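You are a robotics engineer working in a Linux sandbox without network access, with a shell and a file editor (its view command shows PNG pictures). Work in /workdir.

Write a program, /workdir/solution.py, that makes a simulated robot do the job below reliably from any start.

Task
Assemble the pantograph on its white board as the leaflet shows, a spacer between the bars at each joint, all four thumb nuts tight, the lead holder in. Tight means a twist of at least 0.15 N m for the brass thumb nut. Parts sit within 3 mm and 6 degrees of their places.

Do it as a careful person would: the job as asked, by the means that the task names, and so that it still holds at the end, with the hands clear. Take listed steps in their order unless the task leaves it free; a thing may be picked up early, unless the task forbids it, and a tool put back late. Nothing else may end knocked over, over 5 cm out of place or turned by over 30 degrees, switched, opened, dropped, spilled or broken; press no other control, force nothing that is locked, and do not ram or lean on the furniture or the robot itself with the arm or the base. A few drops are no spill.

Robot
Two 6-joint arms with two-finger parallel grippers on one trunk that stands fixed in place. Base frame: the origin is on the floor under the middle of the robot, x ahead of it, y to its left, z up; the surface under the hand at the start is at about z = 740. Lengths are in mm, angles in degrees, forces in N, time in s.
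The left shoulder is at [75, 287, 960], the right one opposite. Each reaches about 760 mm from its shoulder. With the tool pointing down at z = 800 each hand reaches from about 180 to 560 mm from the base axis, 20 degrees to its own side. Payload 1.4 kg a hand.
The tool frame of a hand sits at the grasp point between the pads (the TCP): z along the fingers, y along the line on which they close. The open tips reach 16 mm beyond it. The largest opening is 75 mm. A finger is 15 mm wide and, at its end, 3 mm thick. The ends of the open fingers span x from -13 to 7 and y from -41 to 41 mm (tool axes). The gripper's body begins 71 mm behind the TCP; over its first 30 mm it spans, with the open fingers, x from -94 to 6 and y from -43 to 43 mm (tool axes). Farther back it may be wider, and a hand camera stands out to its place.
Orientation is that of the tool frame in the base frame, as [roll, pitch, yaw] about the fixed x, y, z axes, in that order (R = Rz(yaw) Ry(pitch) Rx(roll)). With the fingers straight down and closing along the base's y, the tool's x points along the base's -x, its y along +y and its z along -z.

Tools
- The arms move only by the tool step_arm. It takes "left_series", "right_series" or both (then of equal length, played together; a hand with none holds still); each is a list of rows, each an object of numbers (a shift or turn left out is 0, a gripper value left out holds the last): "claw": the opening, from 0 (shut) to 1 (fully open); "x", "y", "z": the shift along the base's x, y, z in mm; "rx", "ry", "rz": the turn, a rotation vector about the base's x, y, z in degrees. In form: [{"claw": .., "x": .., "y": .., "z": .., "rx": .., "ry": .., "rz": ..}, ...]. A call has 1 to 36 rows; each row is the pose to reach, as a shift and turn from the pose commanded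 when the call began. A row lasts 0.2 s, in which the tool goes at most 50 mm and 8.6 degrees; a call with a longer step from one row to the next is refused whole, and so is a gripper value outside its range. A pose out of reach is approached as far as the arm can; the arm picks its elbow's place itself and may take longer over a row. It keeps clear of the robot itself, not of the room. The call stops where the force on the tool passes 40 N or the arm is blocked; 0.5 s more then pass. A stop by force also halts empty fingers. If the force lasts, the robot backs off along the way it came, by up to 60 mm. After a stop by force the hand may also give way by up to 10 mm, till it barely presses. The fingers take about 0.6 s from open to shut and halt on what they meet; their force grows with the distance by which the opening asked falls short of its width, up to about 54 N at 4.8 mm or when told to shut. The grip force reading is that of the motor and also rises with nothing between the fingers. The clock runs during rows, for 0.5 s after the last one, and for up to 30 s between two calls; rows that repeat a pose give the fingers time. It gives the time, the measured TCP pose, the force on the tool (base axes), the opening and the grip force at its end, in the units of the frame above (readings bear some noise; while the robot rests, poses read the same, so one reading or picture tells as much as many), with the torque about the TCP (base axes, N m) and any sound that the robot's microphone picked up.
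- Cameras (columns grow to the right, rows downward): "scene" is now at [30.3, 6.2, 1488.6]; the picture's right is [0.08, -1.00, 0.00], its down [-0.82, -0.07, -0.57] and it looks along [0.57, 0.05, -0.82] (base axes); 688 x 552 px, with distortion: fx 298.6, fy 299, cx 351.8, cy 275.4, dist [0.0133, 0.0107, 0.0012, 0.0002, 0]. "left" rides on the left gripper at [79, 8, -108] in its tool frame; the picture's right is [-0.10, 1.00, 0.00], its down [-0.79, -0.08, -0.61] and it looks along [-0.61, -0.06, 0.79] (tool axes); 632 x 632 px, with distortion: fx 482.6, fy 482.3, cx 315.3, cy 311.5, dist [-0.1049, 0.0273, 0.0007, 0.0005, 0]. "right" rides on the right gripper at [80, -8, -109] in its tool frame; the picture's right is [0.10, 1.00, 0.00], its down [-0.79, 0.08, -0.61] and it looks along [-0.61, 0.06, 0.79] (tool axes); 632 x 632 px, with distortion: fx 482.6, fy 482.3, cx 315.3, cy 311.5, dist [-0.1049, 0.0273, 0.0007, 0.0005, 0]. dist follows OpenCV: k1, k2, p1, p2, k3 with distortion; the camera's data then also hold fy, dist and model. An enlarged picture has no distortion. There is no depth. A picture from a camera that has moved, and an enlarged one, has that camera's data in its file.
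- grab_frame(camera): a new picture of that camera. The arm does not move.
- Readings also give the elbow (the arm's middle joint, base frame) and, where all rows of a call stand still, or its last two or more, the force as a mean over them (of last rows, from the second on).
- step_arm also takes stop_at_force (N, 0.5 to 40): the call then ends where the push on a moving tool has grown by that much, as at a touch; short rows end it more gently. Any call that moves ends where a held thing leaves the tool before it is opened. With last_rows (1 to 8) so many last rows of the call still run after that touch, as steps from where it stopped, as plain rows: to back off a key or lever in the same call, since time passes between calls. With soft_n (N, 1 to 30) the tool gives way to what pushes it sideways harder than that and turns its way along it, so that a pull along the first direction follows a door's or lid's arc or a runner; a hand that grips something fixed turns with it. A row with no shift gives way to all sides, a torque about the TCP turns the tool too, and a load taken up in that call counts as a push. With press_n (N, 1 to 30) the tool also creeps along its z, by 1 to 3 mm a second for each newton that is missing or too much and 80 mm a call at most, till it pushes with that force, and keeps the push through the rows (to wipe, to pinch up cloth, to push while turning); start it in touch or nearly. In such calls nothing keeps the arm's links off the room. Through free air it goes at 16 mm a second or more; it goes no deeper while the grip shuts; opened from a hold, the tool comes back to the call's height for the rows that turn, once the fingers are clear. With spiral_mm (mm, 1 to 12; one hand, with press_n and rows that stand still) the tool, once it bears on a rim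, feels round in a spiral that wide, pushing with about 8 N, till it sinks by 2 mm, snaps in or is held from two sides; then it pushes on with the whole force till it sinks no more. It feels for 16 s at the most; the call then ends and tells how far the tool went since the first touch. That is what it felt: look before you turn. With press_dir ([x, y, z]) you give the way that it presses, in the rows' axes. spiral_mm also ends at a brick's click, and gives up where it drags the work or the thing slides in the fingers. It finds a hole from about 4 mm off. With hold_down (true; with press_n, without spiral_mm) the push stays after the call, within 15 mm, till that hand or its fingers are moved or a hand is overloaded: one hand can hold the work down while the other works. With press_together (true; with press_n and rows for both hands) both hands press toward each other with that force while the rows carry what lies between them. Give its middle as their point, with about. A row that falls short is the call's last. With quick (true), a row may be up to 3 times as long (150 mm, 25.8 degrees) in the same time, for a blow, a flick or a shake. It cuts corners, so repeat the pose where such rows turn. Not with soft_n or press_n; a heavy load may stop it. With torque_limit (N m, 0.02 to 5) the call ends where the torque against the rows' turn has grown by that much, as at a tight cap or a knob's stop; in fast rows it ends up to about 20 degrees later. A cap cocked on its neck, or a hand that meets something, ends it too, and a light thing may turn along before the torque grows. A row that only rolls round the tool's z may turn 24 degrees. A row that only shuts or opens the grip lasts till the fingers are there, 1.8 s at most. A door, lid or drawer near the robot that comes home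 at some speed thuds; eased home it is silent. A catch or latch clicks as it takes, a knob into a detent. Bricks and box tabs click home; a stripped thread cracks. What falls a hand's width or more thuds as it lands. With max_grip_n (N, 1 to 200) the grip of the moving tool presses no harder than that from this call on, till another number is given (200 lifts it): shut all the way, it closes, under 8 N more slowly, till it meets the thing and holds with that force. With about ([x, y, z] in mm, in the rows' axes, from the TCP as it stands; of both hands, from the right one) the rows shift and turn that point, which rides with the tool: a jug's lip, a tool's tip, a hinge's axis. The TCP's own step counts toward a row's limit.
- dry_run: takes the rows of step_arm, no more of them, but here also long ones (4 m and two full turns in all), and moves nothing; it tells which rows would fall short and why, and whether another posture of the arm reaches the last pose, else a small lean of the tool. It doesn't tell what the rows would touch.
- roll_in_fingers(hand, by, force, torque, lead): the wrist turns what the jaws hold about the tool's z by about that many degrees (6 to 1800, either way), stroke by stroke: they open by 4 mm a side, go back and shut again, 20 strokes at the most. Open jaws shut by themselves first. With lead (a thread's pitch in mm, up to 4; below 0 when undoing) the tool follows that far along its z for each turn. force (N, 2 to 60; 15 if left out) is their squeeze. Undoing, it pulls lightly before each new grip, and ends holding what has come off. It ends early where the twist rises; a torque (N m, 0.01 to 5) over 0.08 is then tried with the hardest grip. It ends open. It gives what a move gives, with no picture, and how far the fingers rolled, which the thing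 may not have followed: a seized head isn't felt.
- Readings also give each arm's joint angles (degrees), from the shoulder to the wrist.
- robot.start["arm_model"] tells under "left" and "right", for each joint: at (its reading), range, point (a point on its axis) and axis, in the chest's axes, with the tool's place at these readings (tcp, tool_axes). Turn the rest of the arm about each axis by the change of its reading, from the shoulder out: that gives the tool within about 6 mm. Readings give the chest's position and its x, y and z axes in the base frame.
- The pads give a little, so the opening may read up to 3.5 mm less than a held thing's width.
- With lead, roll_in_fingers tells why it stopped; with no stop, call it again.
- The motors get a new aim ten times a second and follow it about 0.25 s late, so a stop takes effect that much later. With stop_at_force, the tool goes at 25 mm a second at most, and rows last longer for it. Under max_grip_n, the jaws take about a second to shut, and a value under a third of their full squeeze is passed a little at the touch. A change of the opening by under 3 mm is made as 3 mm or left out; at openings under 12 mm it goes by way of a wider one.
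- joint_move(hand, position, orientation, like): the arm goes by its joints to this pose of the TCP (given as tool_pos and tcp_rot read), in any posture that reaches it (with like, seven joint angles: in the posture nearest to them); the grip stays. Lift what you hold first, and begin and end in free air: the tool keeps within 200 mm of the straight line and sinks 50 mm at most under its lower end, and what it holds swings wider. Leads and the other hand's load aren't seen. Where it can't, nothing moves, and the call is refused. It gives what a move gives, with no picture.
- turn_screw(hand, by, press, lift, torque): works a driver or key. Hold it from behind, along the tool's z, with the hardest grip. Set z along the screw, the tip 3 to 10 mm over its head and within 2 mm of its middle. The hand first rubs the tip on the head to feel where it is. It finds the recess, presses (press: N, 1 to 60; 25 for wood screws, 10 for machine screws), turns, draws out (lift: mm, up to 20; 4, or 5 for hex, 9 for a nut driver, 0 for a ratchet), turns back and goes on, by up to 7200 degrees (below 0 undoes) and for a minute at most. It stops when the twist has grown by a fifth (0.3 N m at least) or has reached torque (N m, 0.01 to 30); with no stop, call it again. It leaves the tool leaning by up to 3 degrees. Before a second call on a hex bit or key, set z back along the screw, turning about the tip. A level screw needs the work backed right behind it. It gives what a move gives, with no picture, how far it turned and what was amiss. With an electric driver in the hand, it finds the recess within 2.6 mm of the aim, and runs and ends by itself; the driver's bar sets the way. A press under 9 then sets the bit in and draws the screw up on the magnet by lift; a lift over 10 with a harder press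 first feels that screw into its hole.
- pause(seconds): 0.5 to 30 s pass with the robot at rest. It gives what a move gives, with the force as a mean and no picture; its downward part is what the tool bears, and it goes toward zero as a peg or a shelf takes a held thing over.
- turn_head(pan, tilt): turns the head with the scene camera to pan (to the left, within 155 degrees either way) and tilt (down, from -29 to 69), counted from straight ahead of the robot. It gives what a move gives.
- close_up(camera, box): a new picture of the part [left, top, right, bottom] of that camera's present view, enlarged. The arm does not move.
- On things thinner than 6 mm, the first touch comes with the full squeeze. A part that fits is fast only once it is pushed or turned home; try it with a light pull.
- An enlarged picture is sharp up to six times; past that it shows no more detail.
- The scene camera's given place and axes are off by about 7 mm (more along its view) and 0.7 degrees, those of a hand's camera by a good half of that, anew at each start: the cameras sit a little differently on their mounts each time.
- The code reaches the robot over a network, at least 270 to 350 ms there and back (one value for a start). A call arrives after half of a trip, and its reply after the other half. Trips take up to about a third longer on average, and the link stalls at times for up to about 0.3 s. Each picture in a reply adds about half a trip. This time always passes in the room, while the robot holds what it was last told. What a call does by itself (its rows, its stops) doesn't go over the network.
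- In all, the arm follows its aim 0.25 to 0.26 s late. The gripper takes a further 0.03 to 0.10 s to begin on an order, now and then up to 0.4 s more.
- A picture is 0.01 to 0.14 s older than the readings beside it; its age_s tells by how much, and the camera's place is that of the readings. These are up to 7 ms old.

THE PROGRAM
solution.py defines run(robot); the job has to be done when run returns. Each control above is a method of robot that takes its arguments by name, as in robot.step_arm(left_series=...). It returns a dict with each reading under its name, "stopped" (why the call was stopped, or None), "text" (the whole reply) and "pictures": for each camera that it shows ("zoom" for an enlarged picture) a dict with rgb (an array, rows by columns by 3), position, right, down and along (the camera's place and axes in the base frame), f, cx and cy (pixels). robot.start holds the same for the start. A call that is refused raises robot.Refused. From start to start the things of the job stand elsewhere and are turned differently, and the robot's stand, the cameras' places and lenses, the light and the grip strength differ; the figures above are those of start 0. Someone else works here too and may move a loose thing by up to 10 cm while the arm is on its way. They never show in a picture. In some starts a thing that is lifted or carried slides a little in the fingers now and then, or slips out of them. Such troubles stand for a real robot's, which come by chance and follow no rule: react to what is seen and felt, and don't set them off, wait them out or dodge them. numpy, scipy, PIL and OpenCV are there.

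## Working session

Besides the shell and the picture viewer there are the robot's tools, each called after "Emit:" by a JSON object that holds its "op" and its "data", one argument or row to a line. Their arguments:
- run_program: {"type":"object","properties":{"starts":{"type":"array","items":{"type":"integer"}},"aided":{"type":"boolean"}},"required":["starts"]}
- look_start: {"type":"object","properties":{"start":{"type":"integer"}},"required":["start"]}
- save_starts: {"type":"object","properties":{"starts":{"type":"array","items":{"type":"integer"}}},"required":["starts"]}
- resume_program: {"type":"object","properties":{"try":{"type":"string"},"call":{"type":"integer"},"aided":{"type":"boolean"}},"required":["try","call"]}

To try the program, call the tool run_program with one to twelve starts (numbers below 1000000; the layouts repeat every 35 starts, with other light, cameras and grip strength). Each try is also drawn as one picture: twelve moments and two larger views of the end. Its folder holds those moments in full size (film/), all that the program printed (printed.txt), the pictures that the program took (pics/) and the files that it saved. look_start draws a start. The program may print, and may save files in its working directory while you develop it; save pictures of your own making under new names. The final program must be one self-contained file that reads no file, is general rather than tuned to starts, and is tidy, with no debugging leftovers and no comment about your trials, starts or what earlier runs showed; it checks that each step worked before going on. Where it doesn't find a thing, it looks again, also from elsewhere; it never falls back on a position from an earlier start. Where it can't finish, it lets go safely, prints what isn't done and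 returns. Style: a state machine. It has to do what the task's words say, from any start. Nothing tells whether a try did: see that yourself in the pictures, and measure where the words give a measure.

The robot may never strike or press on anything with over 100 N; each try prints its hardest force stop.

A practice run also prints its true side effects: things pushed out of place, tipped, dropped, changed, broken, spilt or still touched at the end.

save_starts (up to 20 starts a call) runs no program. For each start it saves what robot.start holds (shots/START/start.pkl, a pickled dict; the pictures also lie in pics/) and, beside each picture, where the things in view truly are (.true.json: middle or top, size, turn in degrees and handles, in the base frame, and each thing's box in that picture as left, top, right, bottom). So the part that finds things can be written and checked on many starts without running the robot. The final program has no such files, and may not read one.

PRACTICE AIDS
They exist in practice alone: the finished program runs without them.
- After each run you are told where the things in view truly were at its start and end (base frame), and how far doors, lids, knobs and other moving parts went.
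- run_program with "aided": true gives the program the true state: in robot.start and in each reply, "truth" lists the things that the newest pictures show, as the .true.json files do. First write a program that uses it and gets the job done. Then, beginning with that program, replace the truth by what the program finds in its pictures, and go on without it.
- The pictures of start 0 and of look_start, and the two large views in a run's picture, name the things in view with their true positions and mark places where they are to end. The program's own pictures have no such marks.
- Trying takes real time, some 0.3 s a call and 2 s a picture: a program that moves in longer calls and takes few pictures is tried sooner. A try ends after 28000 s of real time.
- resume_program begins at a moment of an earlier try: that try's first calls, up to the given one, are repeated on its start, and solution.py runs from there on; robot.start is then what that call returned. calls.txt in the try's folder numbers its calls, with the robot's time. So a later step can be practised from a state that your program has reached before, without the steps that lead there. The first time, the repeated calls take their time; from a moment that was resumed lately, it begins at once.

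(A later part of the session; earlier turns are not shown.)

Emit:
{"op": "run_program", "data": {
  "starts": [83,84,97,70,86,74,76,79,88,78,85,90],
  "aided": true
}}

```text
start 83: the program ran to its end; ended at 1872 s after 807 calls; force stops 0; side effects: none; picture: runs/027_start83/film.png
truly, at the start (base frame, mm): pantograph board middle [568.0, 145.0, 763.0], turned -90.0 degrees; long brown bar middle [553.0, 425.0, 764.0], turned 0.0 degrees; short pale bar middle [553.0, 485.0, 764.0], turned 0.0 degrees; long blue bar middle [553.0, 543.0, 764.0], turned 0.0 degrees; short pale bar middle [553.0, 367.0, 764.0], turned 0.0 degrees; black pivot middle [667.0, -5.0, 758.0], turned 109.0 degrees; white spacer middle [528.0, -75.0, 759.0], turned -90.0 degrees; black pivot middle [533.0, -276.0, 772.0], turned -27.0 degrees; white spacer middle [528.0, -130.0, 759.0], turned -90.0 degrees; black pivot middle [507.0, -39.0, 772.0], turned 178.0 degrees; white spacer middle [528.0, -185.0, 759.0], turned -90.0 degrees; red tracer pivot middle [679.0, -265.0, 772.0], turned -15.0 degrees; white spacer middle [528.0, -240.0, 759.0], turned -90.0 degrees; green pencil socket middle [588.0, -209.0, 769.0], turned 146.0 degrees; orange lead holder middle [671.0, -185.0, 803.0], turned -90.0 degrees; brass thumb nut middle [448.0, -75.0, 755.0], turned -90.0 degrees
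truly, at the end (base frame, mm): pantograph board middle [568.0, 145.0, 763.0], turned -90.0 degrees; long brown bar middle [575.0, 206.0, 771.0], turned -34.0 degrees; short pale bar middle [531.0, 175.0, 781.0], turned 34.0 degrees; long blue bar middle [576.0, 85.0, 781.0], turned -146.0 degrees; short pale bar middle [530.0, 115.0, 771.0], turned -34.0 degrees; black pivot middle [575.0, 84.0, 773.0], turned -1.0 degrees; black pivot middle [575.0, 206.0, 773.0], turned 179.0 degrees; black pivot middle [666.0, 145.0, 773.0], turned -180.0 degrees; white spacer middle [576.0, 84.0, 776.0], turned -109.0 degrees; red tracer pivot middle [485.0, 145.0, 773.0], turned -2.0 degrees; white spacer middle [485.0, 145.0, 776.0], turned -109.0 degrees; green pencil socket middle [485.0, 23.0, 770.0], turned 180.0 degrees; orange lead holder middle [486.0, 23.0, 801.0], turned -70.0 degrees; brass thumb nut middle [666.0, 145.0, 790.0], turned -60.0 degrees; brass thumb nut middle [575.0, 206.0, 790.0], turned 86.0 degrees; brass thumb nut middle [575.0, 84.0, 790.0], turned -83.0 degrees

start 84: the program ran to its end; ended at 1829 s after 783 calls; force stops 1, the hardest at 40 N; side effects: none; picture: runs/027_start84/film.png
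truly, at the start (base frame, mm): pantograph board middle [469.0, 149.0, 763.0], turned -90.0 degrees; long brown bar middle [503.0, 425.0, 764.0], turned 0.0 degrees; short pale bar middle [503.0, 485.0, 764.0], turned 0.0 degrees; long blue bar middle [503.0, 543.0, 764.0], turned 0.0 degrees; short pale bar middle [503.0, 367.0, 764.0], turned 0.0 degrees; black pivot middle [689.0, -250.0, 750.0], turned -123.0 degrees; white spacer middle [478.0, -75.0, 759.0], turned -90.0 degrees; black pivot middle [472.0, -281.0, 772.0], turned 101.0 degrees; white spacer middle [478.0, -130.0, 759.0], turned -90.0 degrees; black pivot middle [685.0, -165.0, 750.0], turned -65.0 degrees; white spacer middle [478.0, -185.0, 759.0], turned -90.0 degrees; red tracer pivot middle [547.0, -229.0, 772.0], turned 10.0 degrees; white spacer middle [478.0, -240.0, 759.0], turned -90.0 degrees; green pencil socket middle [603.0, -140.0, 769.0], turned 130.0 degrees; orange lead holder middle [620.0, -185.0, 803.0], turned -90.0 degrees; brass thumb nut middle [398.0, -75.0, 755.0], turned -90.0 degrees
truly, at the end (base frame, mm): pantograph board middle [468.0, 149.0, 763.0], turned -90.0 degrees; long brown bar middle [476.0, 210.0, 771.0], turned -34.0 degrees; short pale bar middle [430.0, 179.0, 781.0], turned 35.0 degrees; long blue bar middle [477.0, 88.0, 781.0], turned -146.0 degrees; short pale bar middle [431.0, 118.0, 771.0], turned -34.0 degrees; black pivot middle [475.0, 210.0, 773.0], turned -90.0 degrees; black pivot middle [566.0, 150.0, 773.0], turned 90.0 degrees; black pivot middle [476.0, 88.0, 773.0], turned -2.0 degrees; white spacer middle [476.0, 88.0, 776.0], turned -109.0 degrees; red tracer pivot middle [385.0, 149.0, 773.0], turned 89.0 degrees; white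 spacer middle [385.0, 148.0, 776.0], turned -105.0 degrees; green pencil socket middle [386.0, 27.0, 770.0], turned -180.0 degrees; orange lead holder middle [387.0, 27.0, 801.0], turned -69.0 degrees; brass thumb nut middle [566.0, 150.0, 790.0], turned -84.0 degrees; brass thumb nut middle [475.0, 210.0, 790.0], turned -83.0 degrees; brass thumb nut middle [476.0, 88.0, 790.0], turned -164.0 degrees
fetch: the black pivot is not to be seen between the fingers
fetch: the left arm was stopped: stopped in row 1 (left hand): the force on the tool passed its limit at 40 N (the readings are from after the stop); the commanded pose is now the measured one
carry: there is no place for the part as it is held

start 97: the program ran to its end; ended at 2099 s after 976 calls; force stops 0; side effects: none; picture: runs/027_start97/film.png
truly, at the start (base frame, mm): pantograph board middle [480.0, 96.0, 763.0], turned -84.0 degrees; long brown bar middle [503.0, 375.0, 764.0], turned 0.0 degrees; short pale bar middle [503.0, 435.0, 764.0], turned 0.0 degrees; long blue bar middle [503.0, 493.0, 764.0], turned 0.0 degrees; short pale bar middle [503.0, 317.0, 764.0], turned 0.0 degrees; black pivot middle [690.0, -175.0, 750.0], turned 156.0 degrees; white spacer middle [478.0, -125.0, 759.0], turned -90.0 degrees; black pivot middle [513.0, -211.0, 772.0], turned -163.0 degrees; white spacer middle [478.0, -180.0, 759.0], turned -90.0 degrees; black pivot middle [685.0, -121.0, 750.0], turned -118.0 degrees; white spacer middle [478.0, -235.0, 759.0], turned -90.0 degrees; red tracer pivot middle [619.0, -181.0, 772.0], turned -159.0 degrees; white spacer middle [478.0, -290.0, 759.0], turned -90.0 degrees; green pencil socket middle [508.0, -327.0, 769.0],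 turned 158.0 degrees; orange lead holder middle [620.0, -235.0, 803.0], turned -90.0 degrees; brass thumb nut middle [398.0, -125.0, 755.0], turned -90.0 degrees
truly, at the end (base frame, mm): pantograph board middle [478.0, 87.0, 763.0], turned -83.0 degrees; long brown bar middle [478.0, 149.0, 771.0], turned -28.0 degrees; short pale bar middle [436.0, 113.0, 781.0], turned 41.0 degrees; long blue bar middle [492.0, 28.0, 781.0], turned -139.0 degrees; short pale bar middle [444.0, 52.0, 771.0], turned -27.0 degrees; black pivot middle [478.0, 149.0, 773.0], turned -85.0 degrees; white spacer middle [574.0, 99.0, 776.0], turned -62.0 degrees; black pivot middle [574.0, 99.0, 773.0], turned -85.0 degrees; white spacer middle [478.0, 148.0, 776.0], turned -102.0 degrees; black pivot middle [492.0, 28.0, 773.0], turned 95.0 degrees; white spacer middle [492.0, 28.0, 776.0], turned -126.0 degrees; red tracer pivot middle [396.0, 78.0, 773.0], turned -85.0 degrees; white spacer middle [395.0, 77.0, 776.0], turned -21.0 degrees; green pencil socket middle [410.0, -43.0, 771.0], turned -173.0 degrees; orange lead holder middle [410.0, -43.0, 801.0], turned -20.0 degrees; brass thumb nut middle [574.0, 99.0, 790.0], turned -79.0 degrees
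insert: the black pivot does not go in
run_down: the fingers missed the nut
run_down: the fingers missed the nut
run_down: the fingers missed the nut
run_down: the fingers missed the nut
run_down: the fingers missed the nut
run_down: the fingers missed the nut

start 70: the program ran to its end; ended at 1986 s after 894 calls; force stops 0; side effects: none; picture: runs/027_start70/film.png
truly, at the start (base frame, mm): pantograph board middle [565.0, 92.0, 763.0], turned -95.0 degrees; long brown bar middle [553.0, 375.0, 764.0], turned 0.0 degrees; short pale bar middle [553.0, 435.0, 764.0], turned 0.0 degrees; long blue bar middle [553.0, 493.0, 764.0], turned 0.0 degrees; short pale bar middle [553.0, 317.0, 764.0], turned 0.0 degrees; black pivot middle [652.0, -384.0, 750.0], turned 115.0 degrees; white spacer middle [528.0, -125.0, 759.0], turned -90.0 degrees; black pivot middle [547.0, -333.0, 772.0], turned 102.0 degrees; white spacer middle [528.0, -180.0, 759.0], turned -90.0 degrees; black pivot middle [702.0, -105.0, 772.0], turned -12.0 degrees; white spacer middle [528.0, -235.0, 759.0], turned -90.0 degrees; red tracer pivot middle [631.0, -240.0, 772.0], turned -93.0 degrees; white spacer middle [528.0, -290.0, 759.0], turned -90.0 degrees; green pencil socket middle [654.0, -296.0, 769.0], turned -69.0 degrees; orange lead holder middle [671.0, -235.0, 803.0], turned -90.0 degrees; brass thumb nut middle [448.0, -125.0, 755.0], turned -90.0 degrees
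truly, at the end (base frame, mm): pantograph board middle [566.0, 91.0, 763.0], turned -95.0 degrees; long brown bar middle [578.0, 151.0, 771.0], turned -40.0 degrees; short pale bar middle [532.0, 125.0, 781.0], turned 29.0 degrees; long blue bar middle [567.0, 30.0, 781.0], turned -151.0 degrees; short pale bar middle [525.0, 65.0, 771.0], turned -40.0 degrees; black pivot middle [663.0, 82.0, 773.0], turned -5.0 degrees; black pivot middle [567.0, 30.0, 773.0], turned 83.0 degrees; white spacer middle [579.0, 151.0, 776.0], turned -76.0 degrees; black pivot middle [579.0, 151.0, 773.0], turned -7.0 degrees; white spacer middle [567.0, 30.0, 776.0], turned -95.0 degrees; red tracer pivot middle [483.0, 99.0, 773.0], turned -97.0 degrees; white spacer middle [483.0, 99.0, 776.0], turned -96.0 degrees; green pencil socket middle [472.0, -22.0, 770.0], turned -5.0 degrees; orange lead holder middle [472.0, -22.0, 801.0], turned -75.0 degrees; brass thumb nut middle [663.0, 82.0, 790.0], turned -85.0 degrees; brass thumb nut middle [579.0, 151.0, 790.0], turned -69.0 degrees

start 86: the program ran to its end; ended at 1785 s after 762 calls; force stops 0; side effects: none; picture: runs/027_start86/film.png
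truly, at the start (base frame, mm): pantograph board middle [520.0, 2.0, 763.0], turned -91.0 degrees; long brown bar middle [503.0, 275.0, 764.0], turned 0.0 degrees; short pale bar middle [503.0, 335.0, 764.0], turned 0.0 degrees; long blue bar middle [503.0, 393.0, 764.0], turned 0.0 degrees; short pale bar middle [503.0, 217.0, 764.0], turned 0.0 degrees; black pivot middle [557.0, -150.0, 758.0], turned -69.0 degrees; white spacer middle [478.0, -225.0, 759.0], turned -90.0 degrees; black pivot middle [615.0, -286.0, 772.0], turned 49.0 degrees; white spacer middle [478.0, -280.0, 759.0], turned -90.0 degrees; black pivot middle [645.0, -236.0, 772.0], turned -105.0 degrees; white spacer middle [478.0, -335.0, 759.0], turned -90.0 degrees; white spacer middle [478.0, -390.0, 759.0], turned -90.0 degrees; brass thumb nut middle [398.0, -225.0, 755.0], turned -90.0 degrees; brass thumb nut middle [398.0, -280.0, 755.0], turned -90.0 degrees; brass thumb nut middle [398.0, -335.0, 755.0], turned -90.0 degrees; brass thumb nut middle [398.0, -390.0, 755.0], turned -90.0 degrees
truly, at the end (base frame, mm): pantograph board middle [520.0, 2.0, 763.0], turned -91.0 degrees; long brown bar middle [528.0, 62.0, 771.0], turned -35.0 degrees; short pale bar middle [481.0, -28.0, 771.0], turned -35.0 degrees; long blue bar middle [526.0, -59.0, 781.0], turned -147.0 degrees; short pale bar middle [482.0, 32.0, 781.0], turned 34.0 degrees; black pivot middle [526.0, -60.0, 773.0], turned -92.0 degrees; white spacer middle [617.0, 1.0, 776.0], turned -110.0 degrees; black pivot middle [527.0, 63.0, 773.0], turned 89.0 degrees; white spacer middle [526.0, -59.0, 776.0], turned -107.0 degrees; black pivot middle [617.0, 0.0, 773.0], turned -91.0 degrees; white spacer middle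 [528.0, 63.0, 776.0], turned -89.0 degrees; red tracer pivot middle [437.0, 3.0, 773.0], turned 87.0 degrees; white spacer middle [436.0, 3.0, 776.0], turned -50.0 degrees; green pencil socket middle [435.0, -119.0, 770.0], turned 89.0 degrees; orange lead holder middle [435.0, -119.0, 801.0], turned -31.0 degrees; brass thumb nut middle [617.0, 0.0, 790.0], turned -159.0 degrees

start 74: the program ran to its end; ended at 1939 s after 884 calls; force stops 0; side effects: none; picture: runs/027_start74/film.png
truly, at the start (base frame, mm): pantograph board middle [569.0, 101.0, 763.0], turned -89.0 degrees; long brown bar middle [553.0, 375.0, 764.0], turned 0.0 degrees; short pale bar middle [553.0, 435.0, 764.0], turned 0.0 degrees; long blue bar middle [553.0, 493.0, 764.0], turned 0.0 degrees; short pale bar middle [553.0, 317.0, 764.0], turned 0.0 degrees; black pivot middle [699.0, -330.0, 772.0], turned -126.0 degrees; white spacer middle [528.0, -125.0, 759.0], turned -90.0 degrees; black pivot middle [567.0, -310.0, 772.0], turned 170.0 degrees; white spacer middle [528.0, -180.0, 759.0], turned -90.0 degrees; black pivot middle [510.0, -54.0, 757.0], turned 166.0 degrees; white spacer middle [528.0, -235.0, 759.0], turned -90.0 degrees; red tracer pivot middle [681.0, -146.0, 772.0], turned -121.0 degrees; white spacer middle [528.0, -290.0, 759.0], turned -90.0 degrees; green pencil socket middle [622.0, -224.0, 769.0], turned 77.0 degrees; orange lead holder middle [670.0, -235.0, 803.0], turned -90.0 degrees; brass thumb nut middle [448.0, -125.0, 755.0], turned -90.0 degrees
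truly, at the end (base frame, mm): pantograph board middle [569.0, 101.0, 763.0], turned -89.0 degrees; long brown bar middle [575.0, 162.0, 771.0], turned -33.0 degrees; short pale bar middle [531.0, 130.0, 781.0], turned 35.0 degrees; long blue bar middle [578.0, 41.0, 781.0], turned -145.0 degrees; short pale bar middle [532.0, 70.0, 771.0], turned -33.0 degrees; black pivot middle [578.0, 40.0, 773.0], turned -89.0 degrees; black pivot middle [575.0, 162.0, 773.0], turned -180.0 degrees; white spacer middle [575.0, 162.0, 776.0], turned -48.0 degrees; black pivot middle [666.0, 103.0, 773.0], turned 91.0 degrees; white spacer middle [486.0, 100.0, 776.0], turned -127.0 degrees; red tracer pivot middle [486.0, 99.0, 773.0], turned -91.0 degrees; white spacer middle [578.0, 41.0, 776.0], turned -82.0 degrees; green pencil socket middle [489.0, -22.0, 770.0], turned 91.0 degrees; orange lead holder middle [490.0, -22.0, 801.0], turned -49.0 degrees; brass thumb nut middle [666.0, 103.0, 790.0], turned -82.0 degrees; brass thumb nut middle [575.0, 162.0, 790.0], turned -15.0 degrees

start 76: the program ran to its end; ended at 1622 s after 719 calls; force stops 0; side effects: none; picture: runs/027_start76/film.png
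truly, at the start (base frame, mm): pantograph board middle [467.0, 80.0, 763.0], turned -91.0 degrees; long brown bar middle [453.0, 375.0, 764.0], turned 0.0 degrees; short pale bar middle [453.0, 435.0, 764.0], turned 0.0 degrees; long blue bar middle [453.0, 493.0, 764.0], turned 0.0 degrees; short pale bar middle [453.0, 317.0, 764.0], turned 0.0 degrees; black pivot middle [601.0, -196.0, 772.0], turned -49.0 degrees; white spacer middle [428.0, -125.0, 759.0], turned -90.0 degrees; black pivot middle [454.0, -344.0, 772.0], turned 41.0 degrees; white spacer middle [428.0, -180.0, 759.0], turned -90.0 degrees; black pivot middle [639.0, -161.0, 750.0], turned -116.0 degrees; white spacer middle [428.0, -235.0, 759.0], turned -90.0 degrees; red tracer pivot middle [405.0, -337.0, 772.0], turned 150.0 degrees; white spacer middle [428.0, -290.0, 759.0], turned -90.0 degrees; green pencil socket middle [494.0, -237.0, 769.0], turned 93.0 degrees; orange lead holder middle [570.0, -235.0, 803.0], turned -90.0 degrees; brass thumb nut middle [348.0, -125.0, 755.0], turned -90.0 degrees
truly, at the end (base frame, mm): pantograph board middle [466.0, 80.0, 763.0], turned -91.0 degrees; long brown bar middle [475.0, 141.0, 771.0], turned -35.0 degrees; short pale bar middle [429.0, 111.0, 781.0], turned 33.0 degrees; long blue bar middle [473.0, 19.0, 781.0], turned -147.0 degrees; short pale bar middle [428.0, 51.0, 771.0], turned -36.0 degrees; black pivot middle [475.0, 141.0, 773.0], turned 87.0 degrees; white spacer middle [563.0, 79.0, 776.0], turned -73.0 degrees; black pivot middle [564.0, 79.0, 773.0], turned 88.0 degrees; black pivot middle [472.0, 19.0, 773.0], turned 179.0 degrees; white spacer middle [473.0, 20.0, 776.0], turned -111.0 degrees; red tracer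 pivot middle [383.0, 82.0, 773.0], turned 87.0 degrees; white spacer middle [384.0, 82.0, 776.0], turned -76.0 degrees; green pencil socket middle [382.0, -40.0, 770.0], turned 89.0 degrees; orange lead holder middle [382.0, -40.0, 801.0], turned -51.0 degrees; brass thumb nut middle [564.0, 79.0, 790.0], turned -64.0 degrees; brass thumb nut middle [475.0, 141.0, 790.0], turned -86.0 degrees

start 79: the program ran to its end; ended at 2057 s after 879 calls; force stops 0; side effects: none; picture: runs/027_start79/film.png
truly, at the start (base frame, mm): pantograph board middle [568.0, -5.0, 763.0], turned -90.0 degrees; long brown bar middle [553.0, 275.0, 764.0], turned 0.0 degrees; short pale bar middle [553.0, 335.0, 764.0], turned 0.0 degrees; long blue bar middle [553.0, 393.0, 764.0], turned 0.0 degrees; short pale bar middle [553.0, 217.0, 764.0], turned 0.0 degrees; black pivot middle [720.0, -226.0, 767.0], turned 129.0 degrees; white spacer middle [528.0, -225.0, 759.0], turned -90.0 degrees; white spacer middle [528.0, -280.0, 759.0], turned -90.0 degrees; black pivot middle [426.0, -148.0, 750.0], turned 160.0 degrees; white spacer middle [528.0, -335.0, 759.0], turned -90.0 degrees; white spacer middle [528.0, -390.0, 759.0], turned -90.0 degrees; green pencil socket middle [595.0, -231.0, 769.0], turned -85.0 degrees; orange lead holder middle [670.0, -335.0, 803.0], turned -90.0 degrees; brass thumb nut middle [448.0, -225.0, 755.0], turned -90.0 degrees; brass thumb nut middle [448.0, -280.0, 755.0], turned -90.0 degrees; brass thumb nut middle [448.0, -335.0, 755.0], turned -90.0 degrees
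truly, at the end (base frame, mm): pantograph board middle [569.0, -5.0, 763.0], turned -90.0 degrees; long brown bar middle [575.0, 56.0, 771.0], turned -34.0 degrees; short pale bar middle [531.0, 26.0, 781.0], turned 34.0 degrees; long blue bar middle [575.0, -66.0, 781.0], turned -146.0 degrees; short pale bar middle [531.0, -35.0, 771.0], turned -34.0 degrees; black pivot middle [576.0, -66.0, 773.0], turned 180.0 degrees; white spacer middle [576.0, -66.0, 776.0], turned -109.0 degrees; black pivot middle [666.0, -5.0, 773.0], turned -90.0 degrees; white spacer middle [576.0, 56.0, 776.0], turned -88.0 degrees; black pivot middle [576.0, 56.0, 773.0], turned 0.0 degrees; white spacer middle [665.0, -5.0, 776.0], turned -105.0 degrees; red tracer pivot middle [486.0, -5.0, 773.0], turned -92.0 degrees; green pencil socket middle [486.0, -127.0, 770.0], turned -90.0 degrees; orange lead holder middle [486.0, -127.0, 801.0], turned -90.0 degrees; brass thumb nut middle [576.0, -66.0, 790.0], turned -157.0 degrees; brass thumb nut middle [576.0, 56.0, 790.0], turned -140.0 degrees

start 88: the program ran to its end; ended at 1819 s after 768 calls; force stops 0; side effects: none; picture: runs/027_start88/film.png
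truly, at the start (base frame, mm): pantograph board middle [526.0, 50.0, 763.0], turned -88.0 degrees; long brown bar middle [503.0, 325.0, 764.0], turned 0.0 degrees; short pale bar middle [503.0, 385.0, 764.0], turned 0.0 degrees; long blue bar middle [503.0, 443.0, 764.0], turned 0.0 degrees; short pale bar middle [503.0, 267.0, 764.0], turned 0.0 degrees; black pivot middle [553.0, -175.0, 772.0], turned -82.0 degrees; white spacer middle [478.0, -175.0, 759.0], turned -90.0 degrees; black pivot middle [606.0, -366.0, 772.0], turned 84.0 degrees; white spacer middle [478.0, -230.0, 759.0], turned -90.0 degrees; black pivot middle [682.0, -164.0, 750.0], turned 114.0 degrees; white spacer middle [478.0, -285.0, 759.0], turned -90.0 degrees; red tracer pivot middle [534.0, -219.0, 772.0], turned 7.0 degrees; white spacer middle [478.0, -340.0, 759.0], turned -90.0 degrees; green pencil socket middle [514.0, -387.0, 769.0], turned -107.0 degrees; orange lead holder middle [620.0, -285.0, 803.0], turned -90.0 degrees; brass thumb nut middle [398.0, -175.0, 755.0], turned -90.0 degrees
truly, at the end (base frame, mm): pantograph board middle [527.0, 50.0, 763.0], turned -88.0 degrees; long brown bar middle [532.0, 111.0, 771.0], turned -33.0 degrees; short pale bar middle [488.0, 79.0, 781.0], turned 35.0 degrees; long blue bar middle [536.0, -11.0, 781.0], turned -144.0 degrees; short pale bar middle [490.0, 18.0, 771.0], turned -33.0 degrees; black pivot middle [532.0, 111.0, 773.0], turned -90.0 degrees; white spacer middle [624.0, 52.0, 776.0], turned -68.0 degrees; black pivot middle [624.0, 52.0, 773.0], turned 91.0 degrees; white spacer middle [532.0, 111.0, 776.0], turned -106.0 degrees; black pivot middle [536.0, -11.0, 773.0], turned 92.0 degrees; white spacer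 middle [536.0, -11.0, 776.0], turned -107.0 degrees; red tracer pivot middle [444.0, 47.0, 773.0], turned 1.0 degrees; white spacer middle [444.0, 48.0, 776.0], turned -29.0 degrees; green pencil socket middle [448.0, -75.0, 770.0], turned -88.0 degrees; orange lead holder middle [448.0, -75.0, 801.0], turned -68.0 degrees; brass thumb nut middle [624.0, 52.0, 790.0], turned -80.0 degrees
fetch: the fingers missed the spacer

start 78: the program ran to its end; ended at 1619 s after 719 calls; force stops 0; side effects: none; picture: runs/027_start78/film.png
truly, at the start (base frame, mm): pantograph board middle [459.0, 94.0, 763.0], turned -93.0 degrees; long brown bar middle [453.0, 375.0, 764.0], turned 0.0 degrees; short pale bar middle [453.0, 435.0, 764.0], turned 0.0 degrees; long blue bar middle [453.0, 493.0, 764.0], turned 0.0 degrees; short pale bar middle [453.0, 317.0, 764.0], turned 0.0 degrees; black pivot middle [550.0, -378.0, 750.0], turned -55.0 degrees; white spacer middle [436.0, -123.0, 759.0], turned -89.0 degrees; black pivot middle [539.0, -252.0, 772.0], turned -18.0 degrees; white spacer middle [436.0, -178.0, 759.0], turned -89.0 degrees; black pivot middle [611.0, -276.0, 772.0], turned -46.0 degrees; white spacer middle [437.0, -233.0, 759.0], turned -89.0 degrees; red tracer pivot middle [482.0, -303.0, 772.0], turned 125.0 degrees; white spacer middle [438.0, -288.0, 759.0], turned -89.0 degrees; green pencil socket middle [565.0, -185.0, 769.0], turned 156.0 degrees; orange lead holder middle [580.0, -231.0, 803.0], turned -89.0 degrees; brass thumb nut middle [368.0, -125.0, 755.0], turned -109.0 degrees
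truly, at the end (base frame, mm): pantograph board middle [459.0, 94.0, 763.0], turned -93.0 degrees; long brown bar middle [468.0, 154.0, 771.0], turned -37.0 degrees; short pale bar middle [422.0, 126.0, 781.0], turned 31.0 degrees; long blue bar middle [463.0, 33.0, 781.0], turned -149.0 degrees; short pale bar middle [419.0, 65.0, 771.0], turned -37.0 degrees; black pivot middle [463.0, 32.0, 773.0], turned 176.0 degrees; white spacer middle [555.0, 90.0, 776.0], turned -53.0 degrees; black pivot middle [556.0, 89.0, 773.0], turned -3.0 degrees; white spacer middle [468.0, 154.0, 776.0], turned -111.0 degrees; black pivot middle [468.0, 154.0, 773.0], turned -94.0 degrees; white spacer middle [375.0, 98.0, 776.0], turned -13.0 degrees; red tracer pivot middle [376.0, 97.0, 773.0], turned -4.0 degrees; white spacer middle [463.0, 33.0, 776.0], turned -134.0 degrees; green pencil socket middle [370.0, -24.0, 771.0], turned 177.0 degrees; orange lead holder middle [370.0, -24.0, 801.0], turned -53.0 degrees; brass thumb nut middle [556.0, 89.0, 790.0], turned -124.0 degrees

start 85: the program ran to its end; ended at 1691 s after 726 calls; force stops 0; side effects: none; picture: runs/027_start85/film.png
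truly, at the start (base frame, mm): pantograph board middle [494.0, 2.0, 763.0], turned -87.0 degrees; long brown bar middle [503.0, 275.0, 764.0], turned 0.0 degrees; short pale bar middle [503.0, 335.0, 764.0], turned 0.0 degrees; long blue bar middle [503.0, 393.0, 764.0], turned 0.0 degrees; short pale bar middle [503.0, 217.0, 764.0], turned 0.0 degrees; black pivot middle [528.0, -152.0, 756.0], turned 20.0 degrees; white spacer middle [478.0, -225.0, 759.0], turned -90.0 degrees; black pivot middle [585.0, -326.0, 772.0], turned 14.0 degrees; white spacer middle [478.0, -280.0, 759.0], turned -90.0 degrees; black pivot middle [368.0, -427.0, 772.0], turned -85.0 degrees; white spacer middle [478.0, -335.0, 759.0], turned -90.0 degrees; red tracer pivot middle [624.0, -389.0, 772.0], turned -72.0 degrees; white spacer middle [478.0, -390.0, 759.0], turned -90.0 degrees; green pencil socket middle [538.0, -385.0, 769.0], turned 126.0 degrees; orange lead holder middle [621.0, -335.0, 803.0], turned -90.0 degrees; brass thumb nut middle [398.0, -225.0, 755.0], turned -90.0 degrees
truly, at the end (base frame, mm): pantograph board middle [494.0, 2.0, 763.0], turned -87.0 degrees; long brown bar middle [498.0, 63.0, 771.0], turned -31.0 degrees; short pale bar middle [458.0, -31.0, 771.0], turned -31.0 degrees; long blue bar middle [504.0, -59.0, 781.0], turned -143.0 degrees; short pale bar middle [455.0, 30.0, 781.0], turned 36.0 degrees; black pivot middle [504.0, -59.0, 773.0], turned 1.0 degrees; white spacer middle [591.0, 7.0, 776.0], turned -121.0 degrees; black pivot middle [499.0, 63.0, 773.0], turned 93.0 degrees; white spacer middle [504.0, -59.0, 776.0], turned -106.0 degrees; black pivot middle [591.0, 7.0, 773.0], turned -87.0 degrees; white spacer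 middle [499.0, 63.0, 776.0], turned -87.0 degrees; red tracer pivot middle [412.0, -2.0, 773.0], turned -89.0 degrees; white spacer middle [411.0, -3.0, 776.0], turned -26.0 degrees; green pencil socket middle [418.0, -124.0, 770.0], turned 3.0 degrees; orange lead holder middle [418.0, -124.0, 801.0], turned -106.0 degrees; brass thumb nut middle [412.0, -2.0, 790.0], turned -82.0 degrees

start 90: the program ran to its end; ended at 1630 s after 714 calls; force stops 0; side effects: none; picture: runs/027_start90/film.png
truly, at the start (base frame, mm): pantograph board middle [450.0, 52.0, 763.0], turned -91.0 degrees; long brown bar middle [453.0, 325.0, 764.0], turned 0.0 degrees; short pale bar middle [453.0, 385.0, 764.0], turned 0.0 degrees; long blue bar middle [453.0, 443.0, 764.0], turned 0.0 degrees; short pale bar middle [453.0, 267.0, 764.0], turned 0.0 degrees; black pivot middle [511.0, -102.0, 757.0], turned -106.0 degrees; white spacer middle [428.0, -175.0, 759.0], turned -90.0 degrees; black pivot middle [389.0, -190.0, 772.0], turned -48.0 degrees; white spacer middle [428.0, -230.0, 759.0], turned -90.0 degrees; black pivot middle [545.0, -159.0, 772.0], turned 25.0 degrees; white spacer middle [428.0, -285.0, 759.0], turned -90.0 degrees; white spacer middle [428.0, -340.0, 759.0], turned -90.0 degrees; green pencil socket middle [476.0, -317.0, 769.0], turned 150.0 degrees; orange lead holder middle [570.0, -285.0, 803.0], turned -90.0 degrees; brass thumb nut middle [348.0, -175.0, 755.0], turned -90.0 degrees; brass thumb nut middle [348.0, -230.0, 755.0], turned -90.0 degrees
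truly, at the end (base frame, mm): pantograph board middle [449.0, 51.0, 763.0], turned -90.0 degrees; long brown bar middle [456.0, 112.0, 771.0], turned -35.0 degrees; short pale bar middle [411.0, 82.0, 781.0], turned 34.0 degrees; long blue bar middle [455.0, -10.0, 781.0], turned -146.0 degrees; short pale bar middle [411.0, 21.0, 771.0], turned -35.0 degrees; black pivot middle [455.0, -11.0, 773.0], turned 90.0 degrees; white spacer middle [546.0, 51.0, 776.0], turned -53.0 degrees; black pivot middle [546.0, 50.0, 773.0], turned -1.0 degrees; white spacer middle [366.0, 52.0, 776.0], turned -30.0 degrees; black pivot middle [456.0, 112.0, 773.0], turned 90.0 degrees; red tracer pivot middle [366.0, 51.0, 773.0], turned -2.0 degrees; white spacer middle [455.0, -10.0, 776.0], turned -69.0 degrees; green pencil socket middle [365.0, -70.0, 770.0], turned 180.0 degrees; orange lead holder middle [365.0, -70.0, 801.0], turned -70.0 degrees; brass thumb nut middle [546.0, 50.0, 790.0], turned -84.0 degrees; brass thumb nut middle [455.0, -11.0, 790.0], turned -102.0 degrees
run_down: the fingers missed the nut
```

```bash
cd /workdir; cp -r src old/src_027; for s in 83 84 97 70 86 74 76 79 88 78 85 90; do echo == $s; grep "TROUBLE\|END\|STOPPED\|CRASH\|TEXT" runs/027_start$s/log.txt | cut -c1-200; grep "==" runs/027_start$s/log.txt | tail -1; done; cat runs/027_start83/printed.txt | tail -5; ls runs/027_start83 | grep -v "^ov_\|^state_"
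```

```text
== 83
[807 1872s] END []
[806 1864s] == FINISH real 4557 cpu 182
== 84
[190 416s] TROUBLE FETCH the black pivot is not to be seen between the fingers
[329 658s] TEXT step_arm ['stopped in row 1 (left hand): the force on the tool passed its limit at 40 N (the readings are from after the stop); the commanded pose is now the measured one']
[329 658s] TROUBLE FETCH the left arm was stopped: stopped in row 1 (left hand): the force on the tool passed its limit at 40 N (the readings are from after the stop); the commanded pose is now the me
[472 900s] TROUBLE CARRY there is no place for the part as it is held
[783 1829s] END []
[782 1822s] == FINISH real 3998 cpu 225
== 97
[264 471s] TROUBLE INSERT the black pivot does not go in
[744 1484s] TROUBLE RUN_DOWN the fingers missed the nut
[756 1510s] TROUBLE RUN_DOWN the fingers missed the nut
[768 1535s] TROUBLE RUN_DOWN the fingers missed the nut
[780 1560s] TROUBLE RUN_DOWN the fingers missed the nut
[792 1585s] TROUBLE RUN_DOWN the fingers missed the nut
[804 1610s] TROUBLE RUN_DOWN the fingers missed the nut
[976 2099s] END []
[975 2092s] == FINISH real 4756 cpu 235
== 70
[894 1986s] END []
[893 1979s] == FINISH real 4760 cpu 192
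== 86
[762 1785s] END []
[761 1779s] == FINISH real 4420 cpu 176
== 74
[884 1939s] END []
[883 1932s] == FINISH real 4921 cpu 201
== 76
[719 1622s] END []
[718 1615s] == FINISH real 4064 cpu 169
== 79
[879 2057s] END []
[878 2050s] == FINISH real 5062 cpu 182
== 88
[302 583s] TROUBLE FETCH the fingers missed the spacer
[768 1819s] END []
[767 1812s] == FINISH real 4405 cpu 177
== 78
[719 1619s] END []
[718 1613s] == FINISH real 4008 cpu 174
== 85
[726 1690s] END []
[725 1685s] == FINISH real 4182 cpu 177
== 90
[556 1180s] TROUBLE RUN_DOWN the fingers missed the nut
[714 1630s] END []
[713 1624s] == FINISH real 4058 cpu 172
calls.txt
film
film.png
log.txt
pics
printed.txt
raw.txt
solution.py
```

```bash
cd /workdir
grep -n "TIGHTEN\|stroke\|TROUBLE\|== R\|== S\|board \[" runs/027_start97/log.txt | tail -90 | cut -c1-210
```

```text
1021:[756 1510s] == RECOVER real 3445 cpu 199
1022:[758 1513s] == SURVEY real 3456 cpu 199
1030:[764 1518s] == REACH_NUT real 3473 cpu 201
1031:[764 1518s] TIGHTEN thumb nut on the left joint left 50 0.0 22.84
1033:[766 1529s] board [ 0.2  0.   0.2 -0.   0.   0. ] 0.72 1671
1034:[767 1531s] == RUN_DOWN real 3483 cpu 202
1035:[768 1535s] TROUBLE RUN_DOWN the fingers missed the nut
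1036:[768 1535s] == RECOVER real 3492 cpu 202
1037:[770 1538s] == SURVEY real 3503 cpu 202
1045:[776 1543s] == REACH_NUT real 3518 cpu 204
1046:[776 1543s] TIGHTEN thumb nut on the left joint left 50 0.0 22.84
1048:[778 1554s] board [ 0.1 -0.2  0.1 -0.   0.  -0. ] 0.69 1739
1049:[779 1556s] == RUN_DOWN real 3527 cpu 205
1050:[780 1560s] TROUBLE RUN_DOWN the fingers missed the nut
1051:[780 1560s] == RECOVER real 3540 cpu 205
1052:[782 1563s] == SURVEY real 3553 cpu 205
1060:[788 1568s] == REACH_NUT real 3570 cpu 208
1061:[788 1568s] TIGHTEN thumb nut on the left joint left 50 0.0 22.83
1063:[790 1578s] board [-0.2  0.2 -0.1 -0.   0.   0. ] 0.89 1706
1064:[791 1581s] == RUN_DOWN real 3580 cpu 209
1065:[792 1585s] TROUBLE RUN_DOWN the fingers missed the nut
1066:[792 1585s] == RECOVER real 3590 cpu 209
1067:[794 1588s] == SURVEY real 3602 cpu 209
1075:[800 1593s] == REACH_NUT real 3621 cpu 211
1076:[800 1593s] TIGHTEN thumb nut on the left joint left 50 0.0 22.83
1078:[802 1604s] board [ 0.  -0.6  0.2 -0.  -0.  -0.1] 0.9 1400
1079:[803 1606s] == RUN_DOWN real 3630 cpu 212
1080:[804 1610s] TROUBLE RUN_DOWN the fingers missed the nut
1081:[804 1610s] == RECOVER real 3639 cpu 212
1082:[806 1612s] == SURVEY real 3648 cpu 212
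1090:[812 1618s] == REACH_NUT real 3664 cpu 215
1091:[812 1618s] TIGHTEN thumb nut on the left joint left 50 0.0 22.83
1093:[814 1629s] board [ 0.3 -0.5  0.4 -0.  -0.  -0.1] 0.82 1320
1094:[815 1631s] == RUN_DOWN real 3673 cpu 216
1095:[817 1638s]   stroke 2167.6 True F[4.0, -1.0, 2.4] T[0.12, 0.06, -0.06] gap 23.7 [0. 0. 0. 0. 0. 0.]
1096:[817 1638s] == TIGHTEN real 3689 cpu 216
1097:[819 1646s]   stroke 2180.39 True F[-0.1, 1.1, 1.1] T[-0.04, -0.06, -0.1] gap 23.4 [0. 0. 0. 0. 0. 0.]
1098:[821 1650s]   stroke 2181.29 True F[-2.7, 1.5, 0.6] T[-0.03, -0.09, 0.0] gap 23.4 [0. 0. 0. 0. 0. 0.]
1118:[837 1680s] board [-0.9  0.7 -0.1 -0.  -0.   0.2] 0.75 1435
1121:[839 1684s] board [ 1.1 -0.5  0.   0.  -0.   0.3] 0.76 1598
1124:[841 1687s] board [-0.4 -0.1 -0.4  0.   0.   0. ] 0.77 1238
1127:[843 1690s] board [-0.3 -0.4 -0.3 -0.  -0.  -0.2] 0.64 1474
1130:[845 1692s] board [ 0.   0.1 -0.4  0.  -0.   0.2] 0.73 1282
1133:[847 1696s] board [-0.2 -0.1 -0.3 -0.  -0.  -0.2] 0.65 1605
1141:[853 1704s] == REACH_NUT real 3834 cpu 222
1142:[853 1704s] TIGHTEN thumb nut on the right joint left 52 10.0 12.95
1144:[856 1718s] board [ 1.   0.5 -0.2 -0.  -0.  -0.4] 0.92 1529
1145:[857 1721s] == RUN_DOWN real 3852 cpu 223
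1146:[859 1730s]   stroke 203.2 False F[2.3, -1.0, 4.9] T[-0.02, 0.03, 0.03] gap 23.5 [ 0.6  0.7  2.7  0.3 -0.   0.6]
1147:[861 1740s]   stroke 406.53 False F[3.9, -3.1, 6.5] T[-0.07, 0.06, 0.05] gap 23.8 [0.8 1.2 3.8 0.4 0.2 0.3]
1148:[863 1750s]   stroke 609.91 False F[-5.0, 3.0, 1.8] T[-0.03, -0.06, 0.07] gap 23.5 [0.  0.3 0.5 0.2 0.  0.3]
1149:[865 1760s]   stroke 813.48 False F[-2.9, 1.7, 3.7] T[-0.05, 0.04, 0.04] gap 23.7 [ 0.8  1.3  1.8 -0.1 -0.1  0.4]
1150:[867 1771s]   stroke 1016.74 False F[1.4, -0.7, 7.8] T[-0.03, 0.05, 0.04] gap 23.5 [ 0.5  1.2  2.8  0.2 -0.2  0.5]
1151:[869 1781s]   stroke 1219.79 False F[-2.5, 1.0, 2.6] T[-0.03, -0.02, 0.04] gap 23.7 [ 0.3  0.5  1.   0.2 -0.3  0.7]
1152:[871 1791s]   stroke 1422.94 False F[1.6, -1.3, 3.8] T[-0.06, -0.01, 0.04] gap 23.5 [ 0.4  0.8  1.4 -0.1 -0.1  0.6]
1153:[873 1802s]   stroke 1626.58 False F[2.7, -1.1, 6.3] T[-0.08, -0.03, 0.05] gap 23.7 [-0.   0.4  1.9 -0.1 -0.2  0.4]
1154:[875 1812s]   stroke 1829.86 False F[-2.6, 1.1, 1.6] T[-0.09, -0.02, 0.04] gap 23.7 [ 0.7  0.8  1.3  0.2 -0.1  0.5]
1155:[877 1824s]   stroke 2033.01 False F[-1.2, 2.0, 4.6] T[-0.02, 0.04, 0.04] gap 23.7 [-0.1  1.5  2.9  0.  -0.   0.5]
1156:[879 1839s]   stroke 2198.17 True F[-0.1, 1.1, -0.2] T[-0.11, -0.04, -0.11] gap 23.5 [0. 0. 0. 0. 0. 0.]
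1157:[879 1839s] == TIGHTEN real 4248 cpu 224
1158:[881 1846s]   stroke 2207.15 True F[1.0, -1.2, 0.4] T[0.02, 0.0, 0.02] gap 23.8 [0. 0. 0. 0. 0. 0.]
1159:[883 1850s]   stroke 2208.57 True F[-6.1, 3.4, 0.3] T[0.0, -0.17, -0.03] gap 23.5 [0. 0. 0. 0. 0. 0.]
1179:[899 1881s] board [-0.1 -0.9 -0.2 -0.  -0.   0.3] 0.76 1422
1182:[901 1885s] board [ 0.8 -0.4 -0.1 -0.  -0.  -0.1] 0.76 1415
1185:[903 1888s] board [ 0.2 -0.2  0.  -0.  -0.   0. ] 0.71 1576
1193:[909 1897s] == REACH_NUT real 4344 cpu 228
1194:[909 1897s] TIGHTEN thumb nut on the tracer joint right 49 10.0 18.37
1196:[911 1902s] board [-1.5  0.6 -0.4  0.   0.   0. ] 0.81 1348
1197:[912 1905s] == RUN_DOWN real 4351 cpu 229
1198:[914 1913s]   stroke 191.3 False F[-2.6, -4.0, 6.5] T[-0.06, -0.01, 0.03] gap 23.5 [-1.9  0.7  5.2 -0.3 -0.   0.7]
1199:[916 1923s]   stroke 382.81 False F[3.5, 3.0, 5.7] T[-0.03, 0.03, 0.05] gap 23.4 [-2.3  1.9  6.  -0.  -0.3  0.6]
1200:[918 1933s]   stroke 574.49 False F[-3.3, -5.3, 3.0] T[-0.01, -0.04, 0.04] gap 23.4 [-2.6  1.6  4.6 -0.3 -0.2  0.5]
1201:[920 1943s]   stroke 766.19 False F[2.2, 1.6, 3.2] T[-0.03, 0.01, 0.06] gap 23.7 [-1.7  0.4  5.  -0.  -0.5  0.5]
1202:[922 1953s]   stroke 957.71 False F[-3.6, -5.4, 1.2] T[0.12, -0.11, 0.02] gap 23.5 [-2.7  2.5  3.9 -0.2  0.   0.6]
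1203:[924 1963s]   stroke 1149.23 False F[3.9, 2.9, 4.6] T[-0.04, 0.07, 0.06] gap 23.4 [-2.3  1.9  4.9  0.1 -0.3  0.7]
1204:[926 1972s]   stroke 1340.79 False F[-3.2, -2.7, 3.9] T[0.07, -0.06, 0.06] gap 23.4 [-2.1  1.6  4.8 -0.2 -0.1  0.6]
1205:[928 1982s]   stroke 1532.4 False F[0.9, -0.6, 2.7] T[0.08, -0.05, 0.06] gap 23.7 [-1.9  1.9  4.3 -0.  -0.5  0.6]
1206:[930 1992s]   stroke 1724.11 False F[-2.5, -4.1, 2.7] T[0.03, -0.05, 0.09] gap 23.7 [-2.5  1.8  4.5 -0.1 -0.1  0.6]
1207:[932 2002s]   stroke 1915.86 False F[-2.7, -3.3, 2.7] T[0.01, -0.04, 0.05] gap 23.4 [-2.7  1.7  5.3 -0.1 -0.3  0.5]
1208:[934 2014s]   stroke 2107.08 False F[2.0, 1.3, 6.4] T[-0.05, -0.01, 0.03] gap 23.4 [-2.1  1.7  5.1  0.1 -0.3  1. ]
1209:[936 2025s]   stroke 2187.11 True F[3.1, 4.5, 2.5] T[-0.18, -0.01, -0.07] gap 23.7 [0. 0. 0. 0. 0. 0.]
1210:[936 2025s] == TIGHTEN real 4610 cpu 229
1211:[938 2032s]   stroke 2198.86 True F[-3.3, -2.5, -1.2] T[-0.02, 0.06, -0.08] gap 23.7 [0. 0. 0. 0. 0. 0.]
1212:[940 2036s]   stroke 2200.02 True F[1.0, 0.9, 0.5] T[-0.08, 0.03, -0.08] gap 23.7 [0. 0. 0. 0. 0. 0.]
1232:[954 2058s] board [-0.7  1.9  0.1  0.  -0.   0.3] 0.77 1163
1235:[956 2062s] board [ 0.6 -1.9 -0.3 -0.   0.  -0.3] 0.76 1341
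1238:[958 2064s] board [ 0.2  0.3 -0.2 -0.   0.  -0. ] 0.78 1558
1241:[960 2067s] board [-0.1 -0.2 -0.2 -0.   0.   0. ] 0.77 1577
1244:[962 2070s] board [ 0.   0.  -0.2 -0.   0.  -0. ] 0.77 1571
1247:[964 2073s] board [-0.1  0.  -0.1 -0.   0.   0. ] 0.77 1567
```

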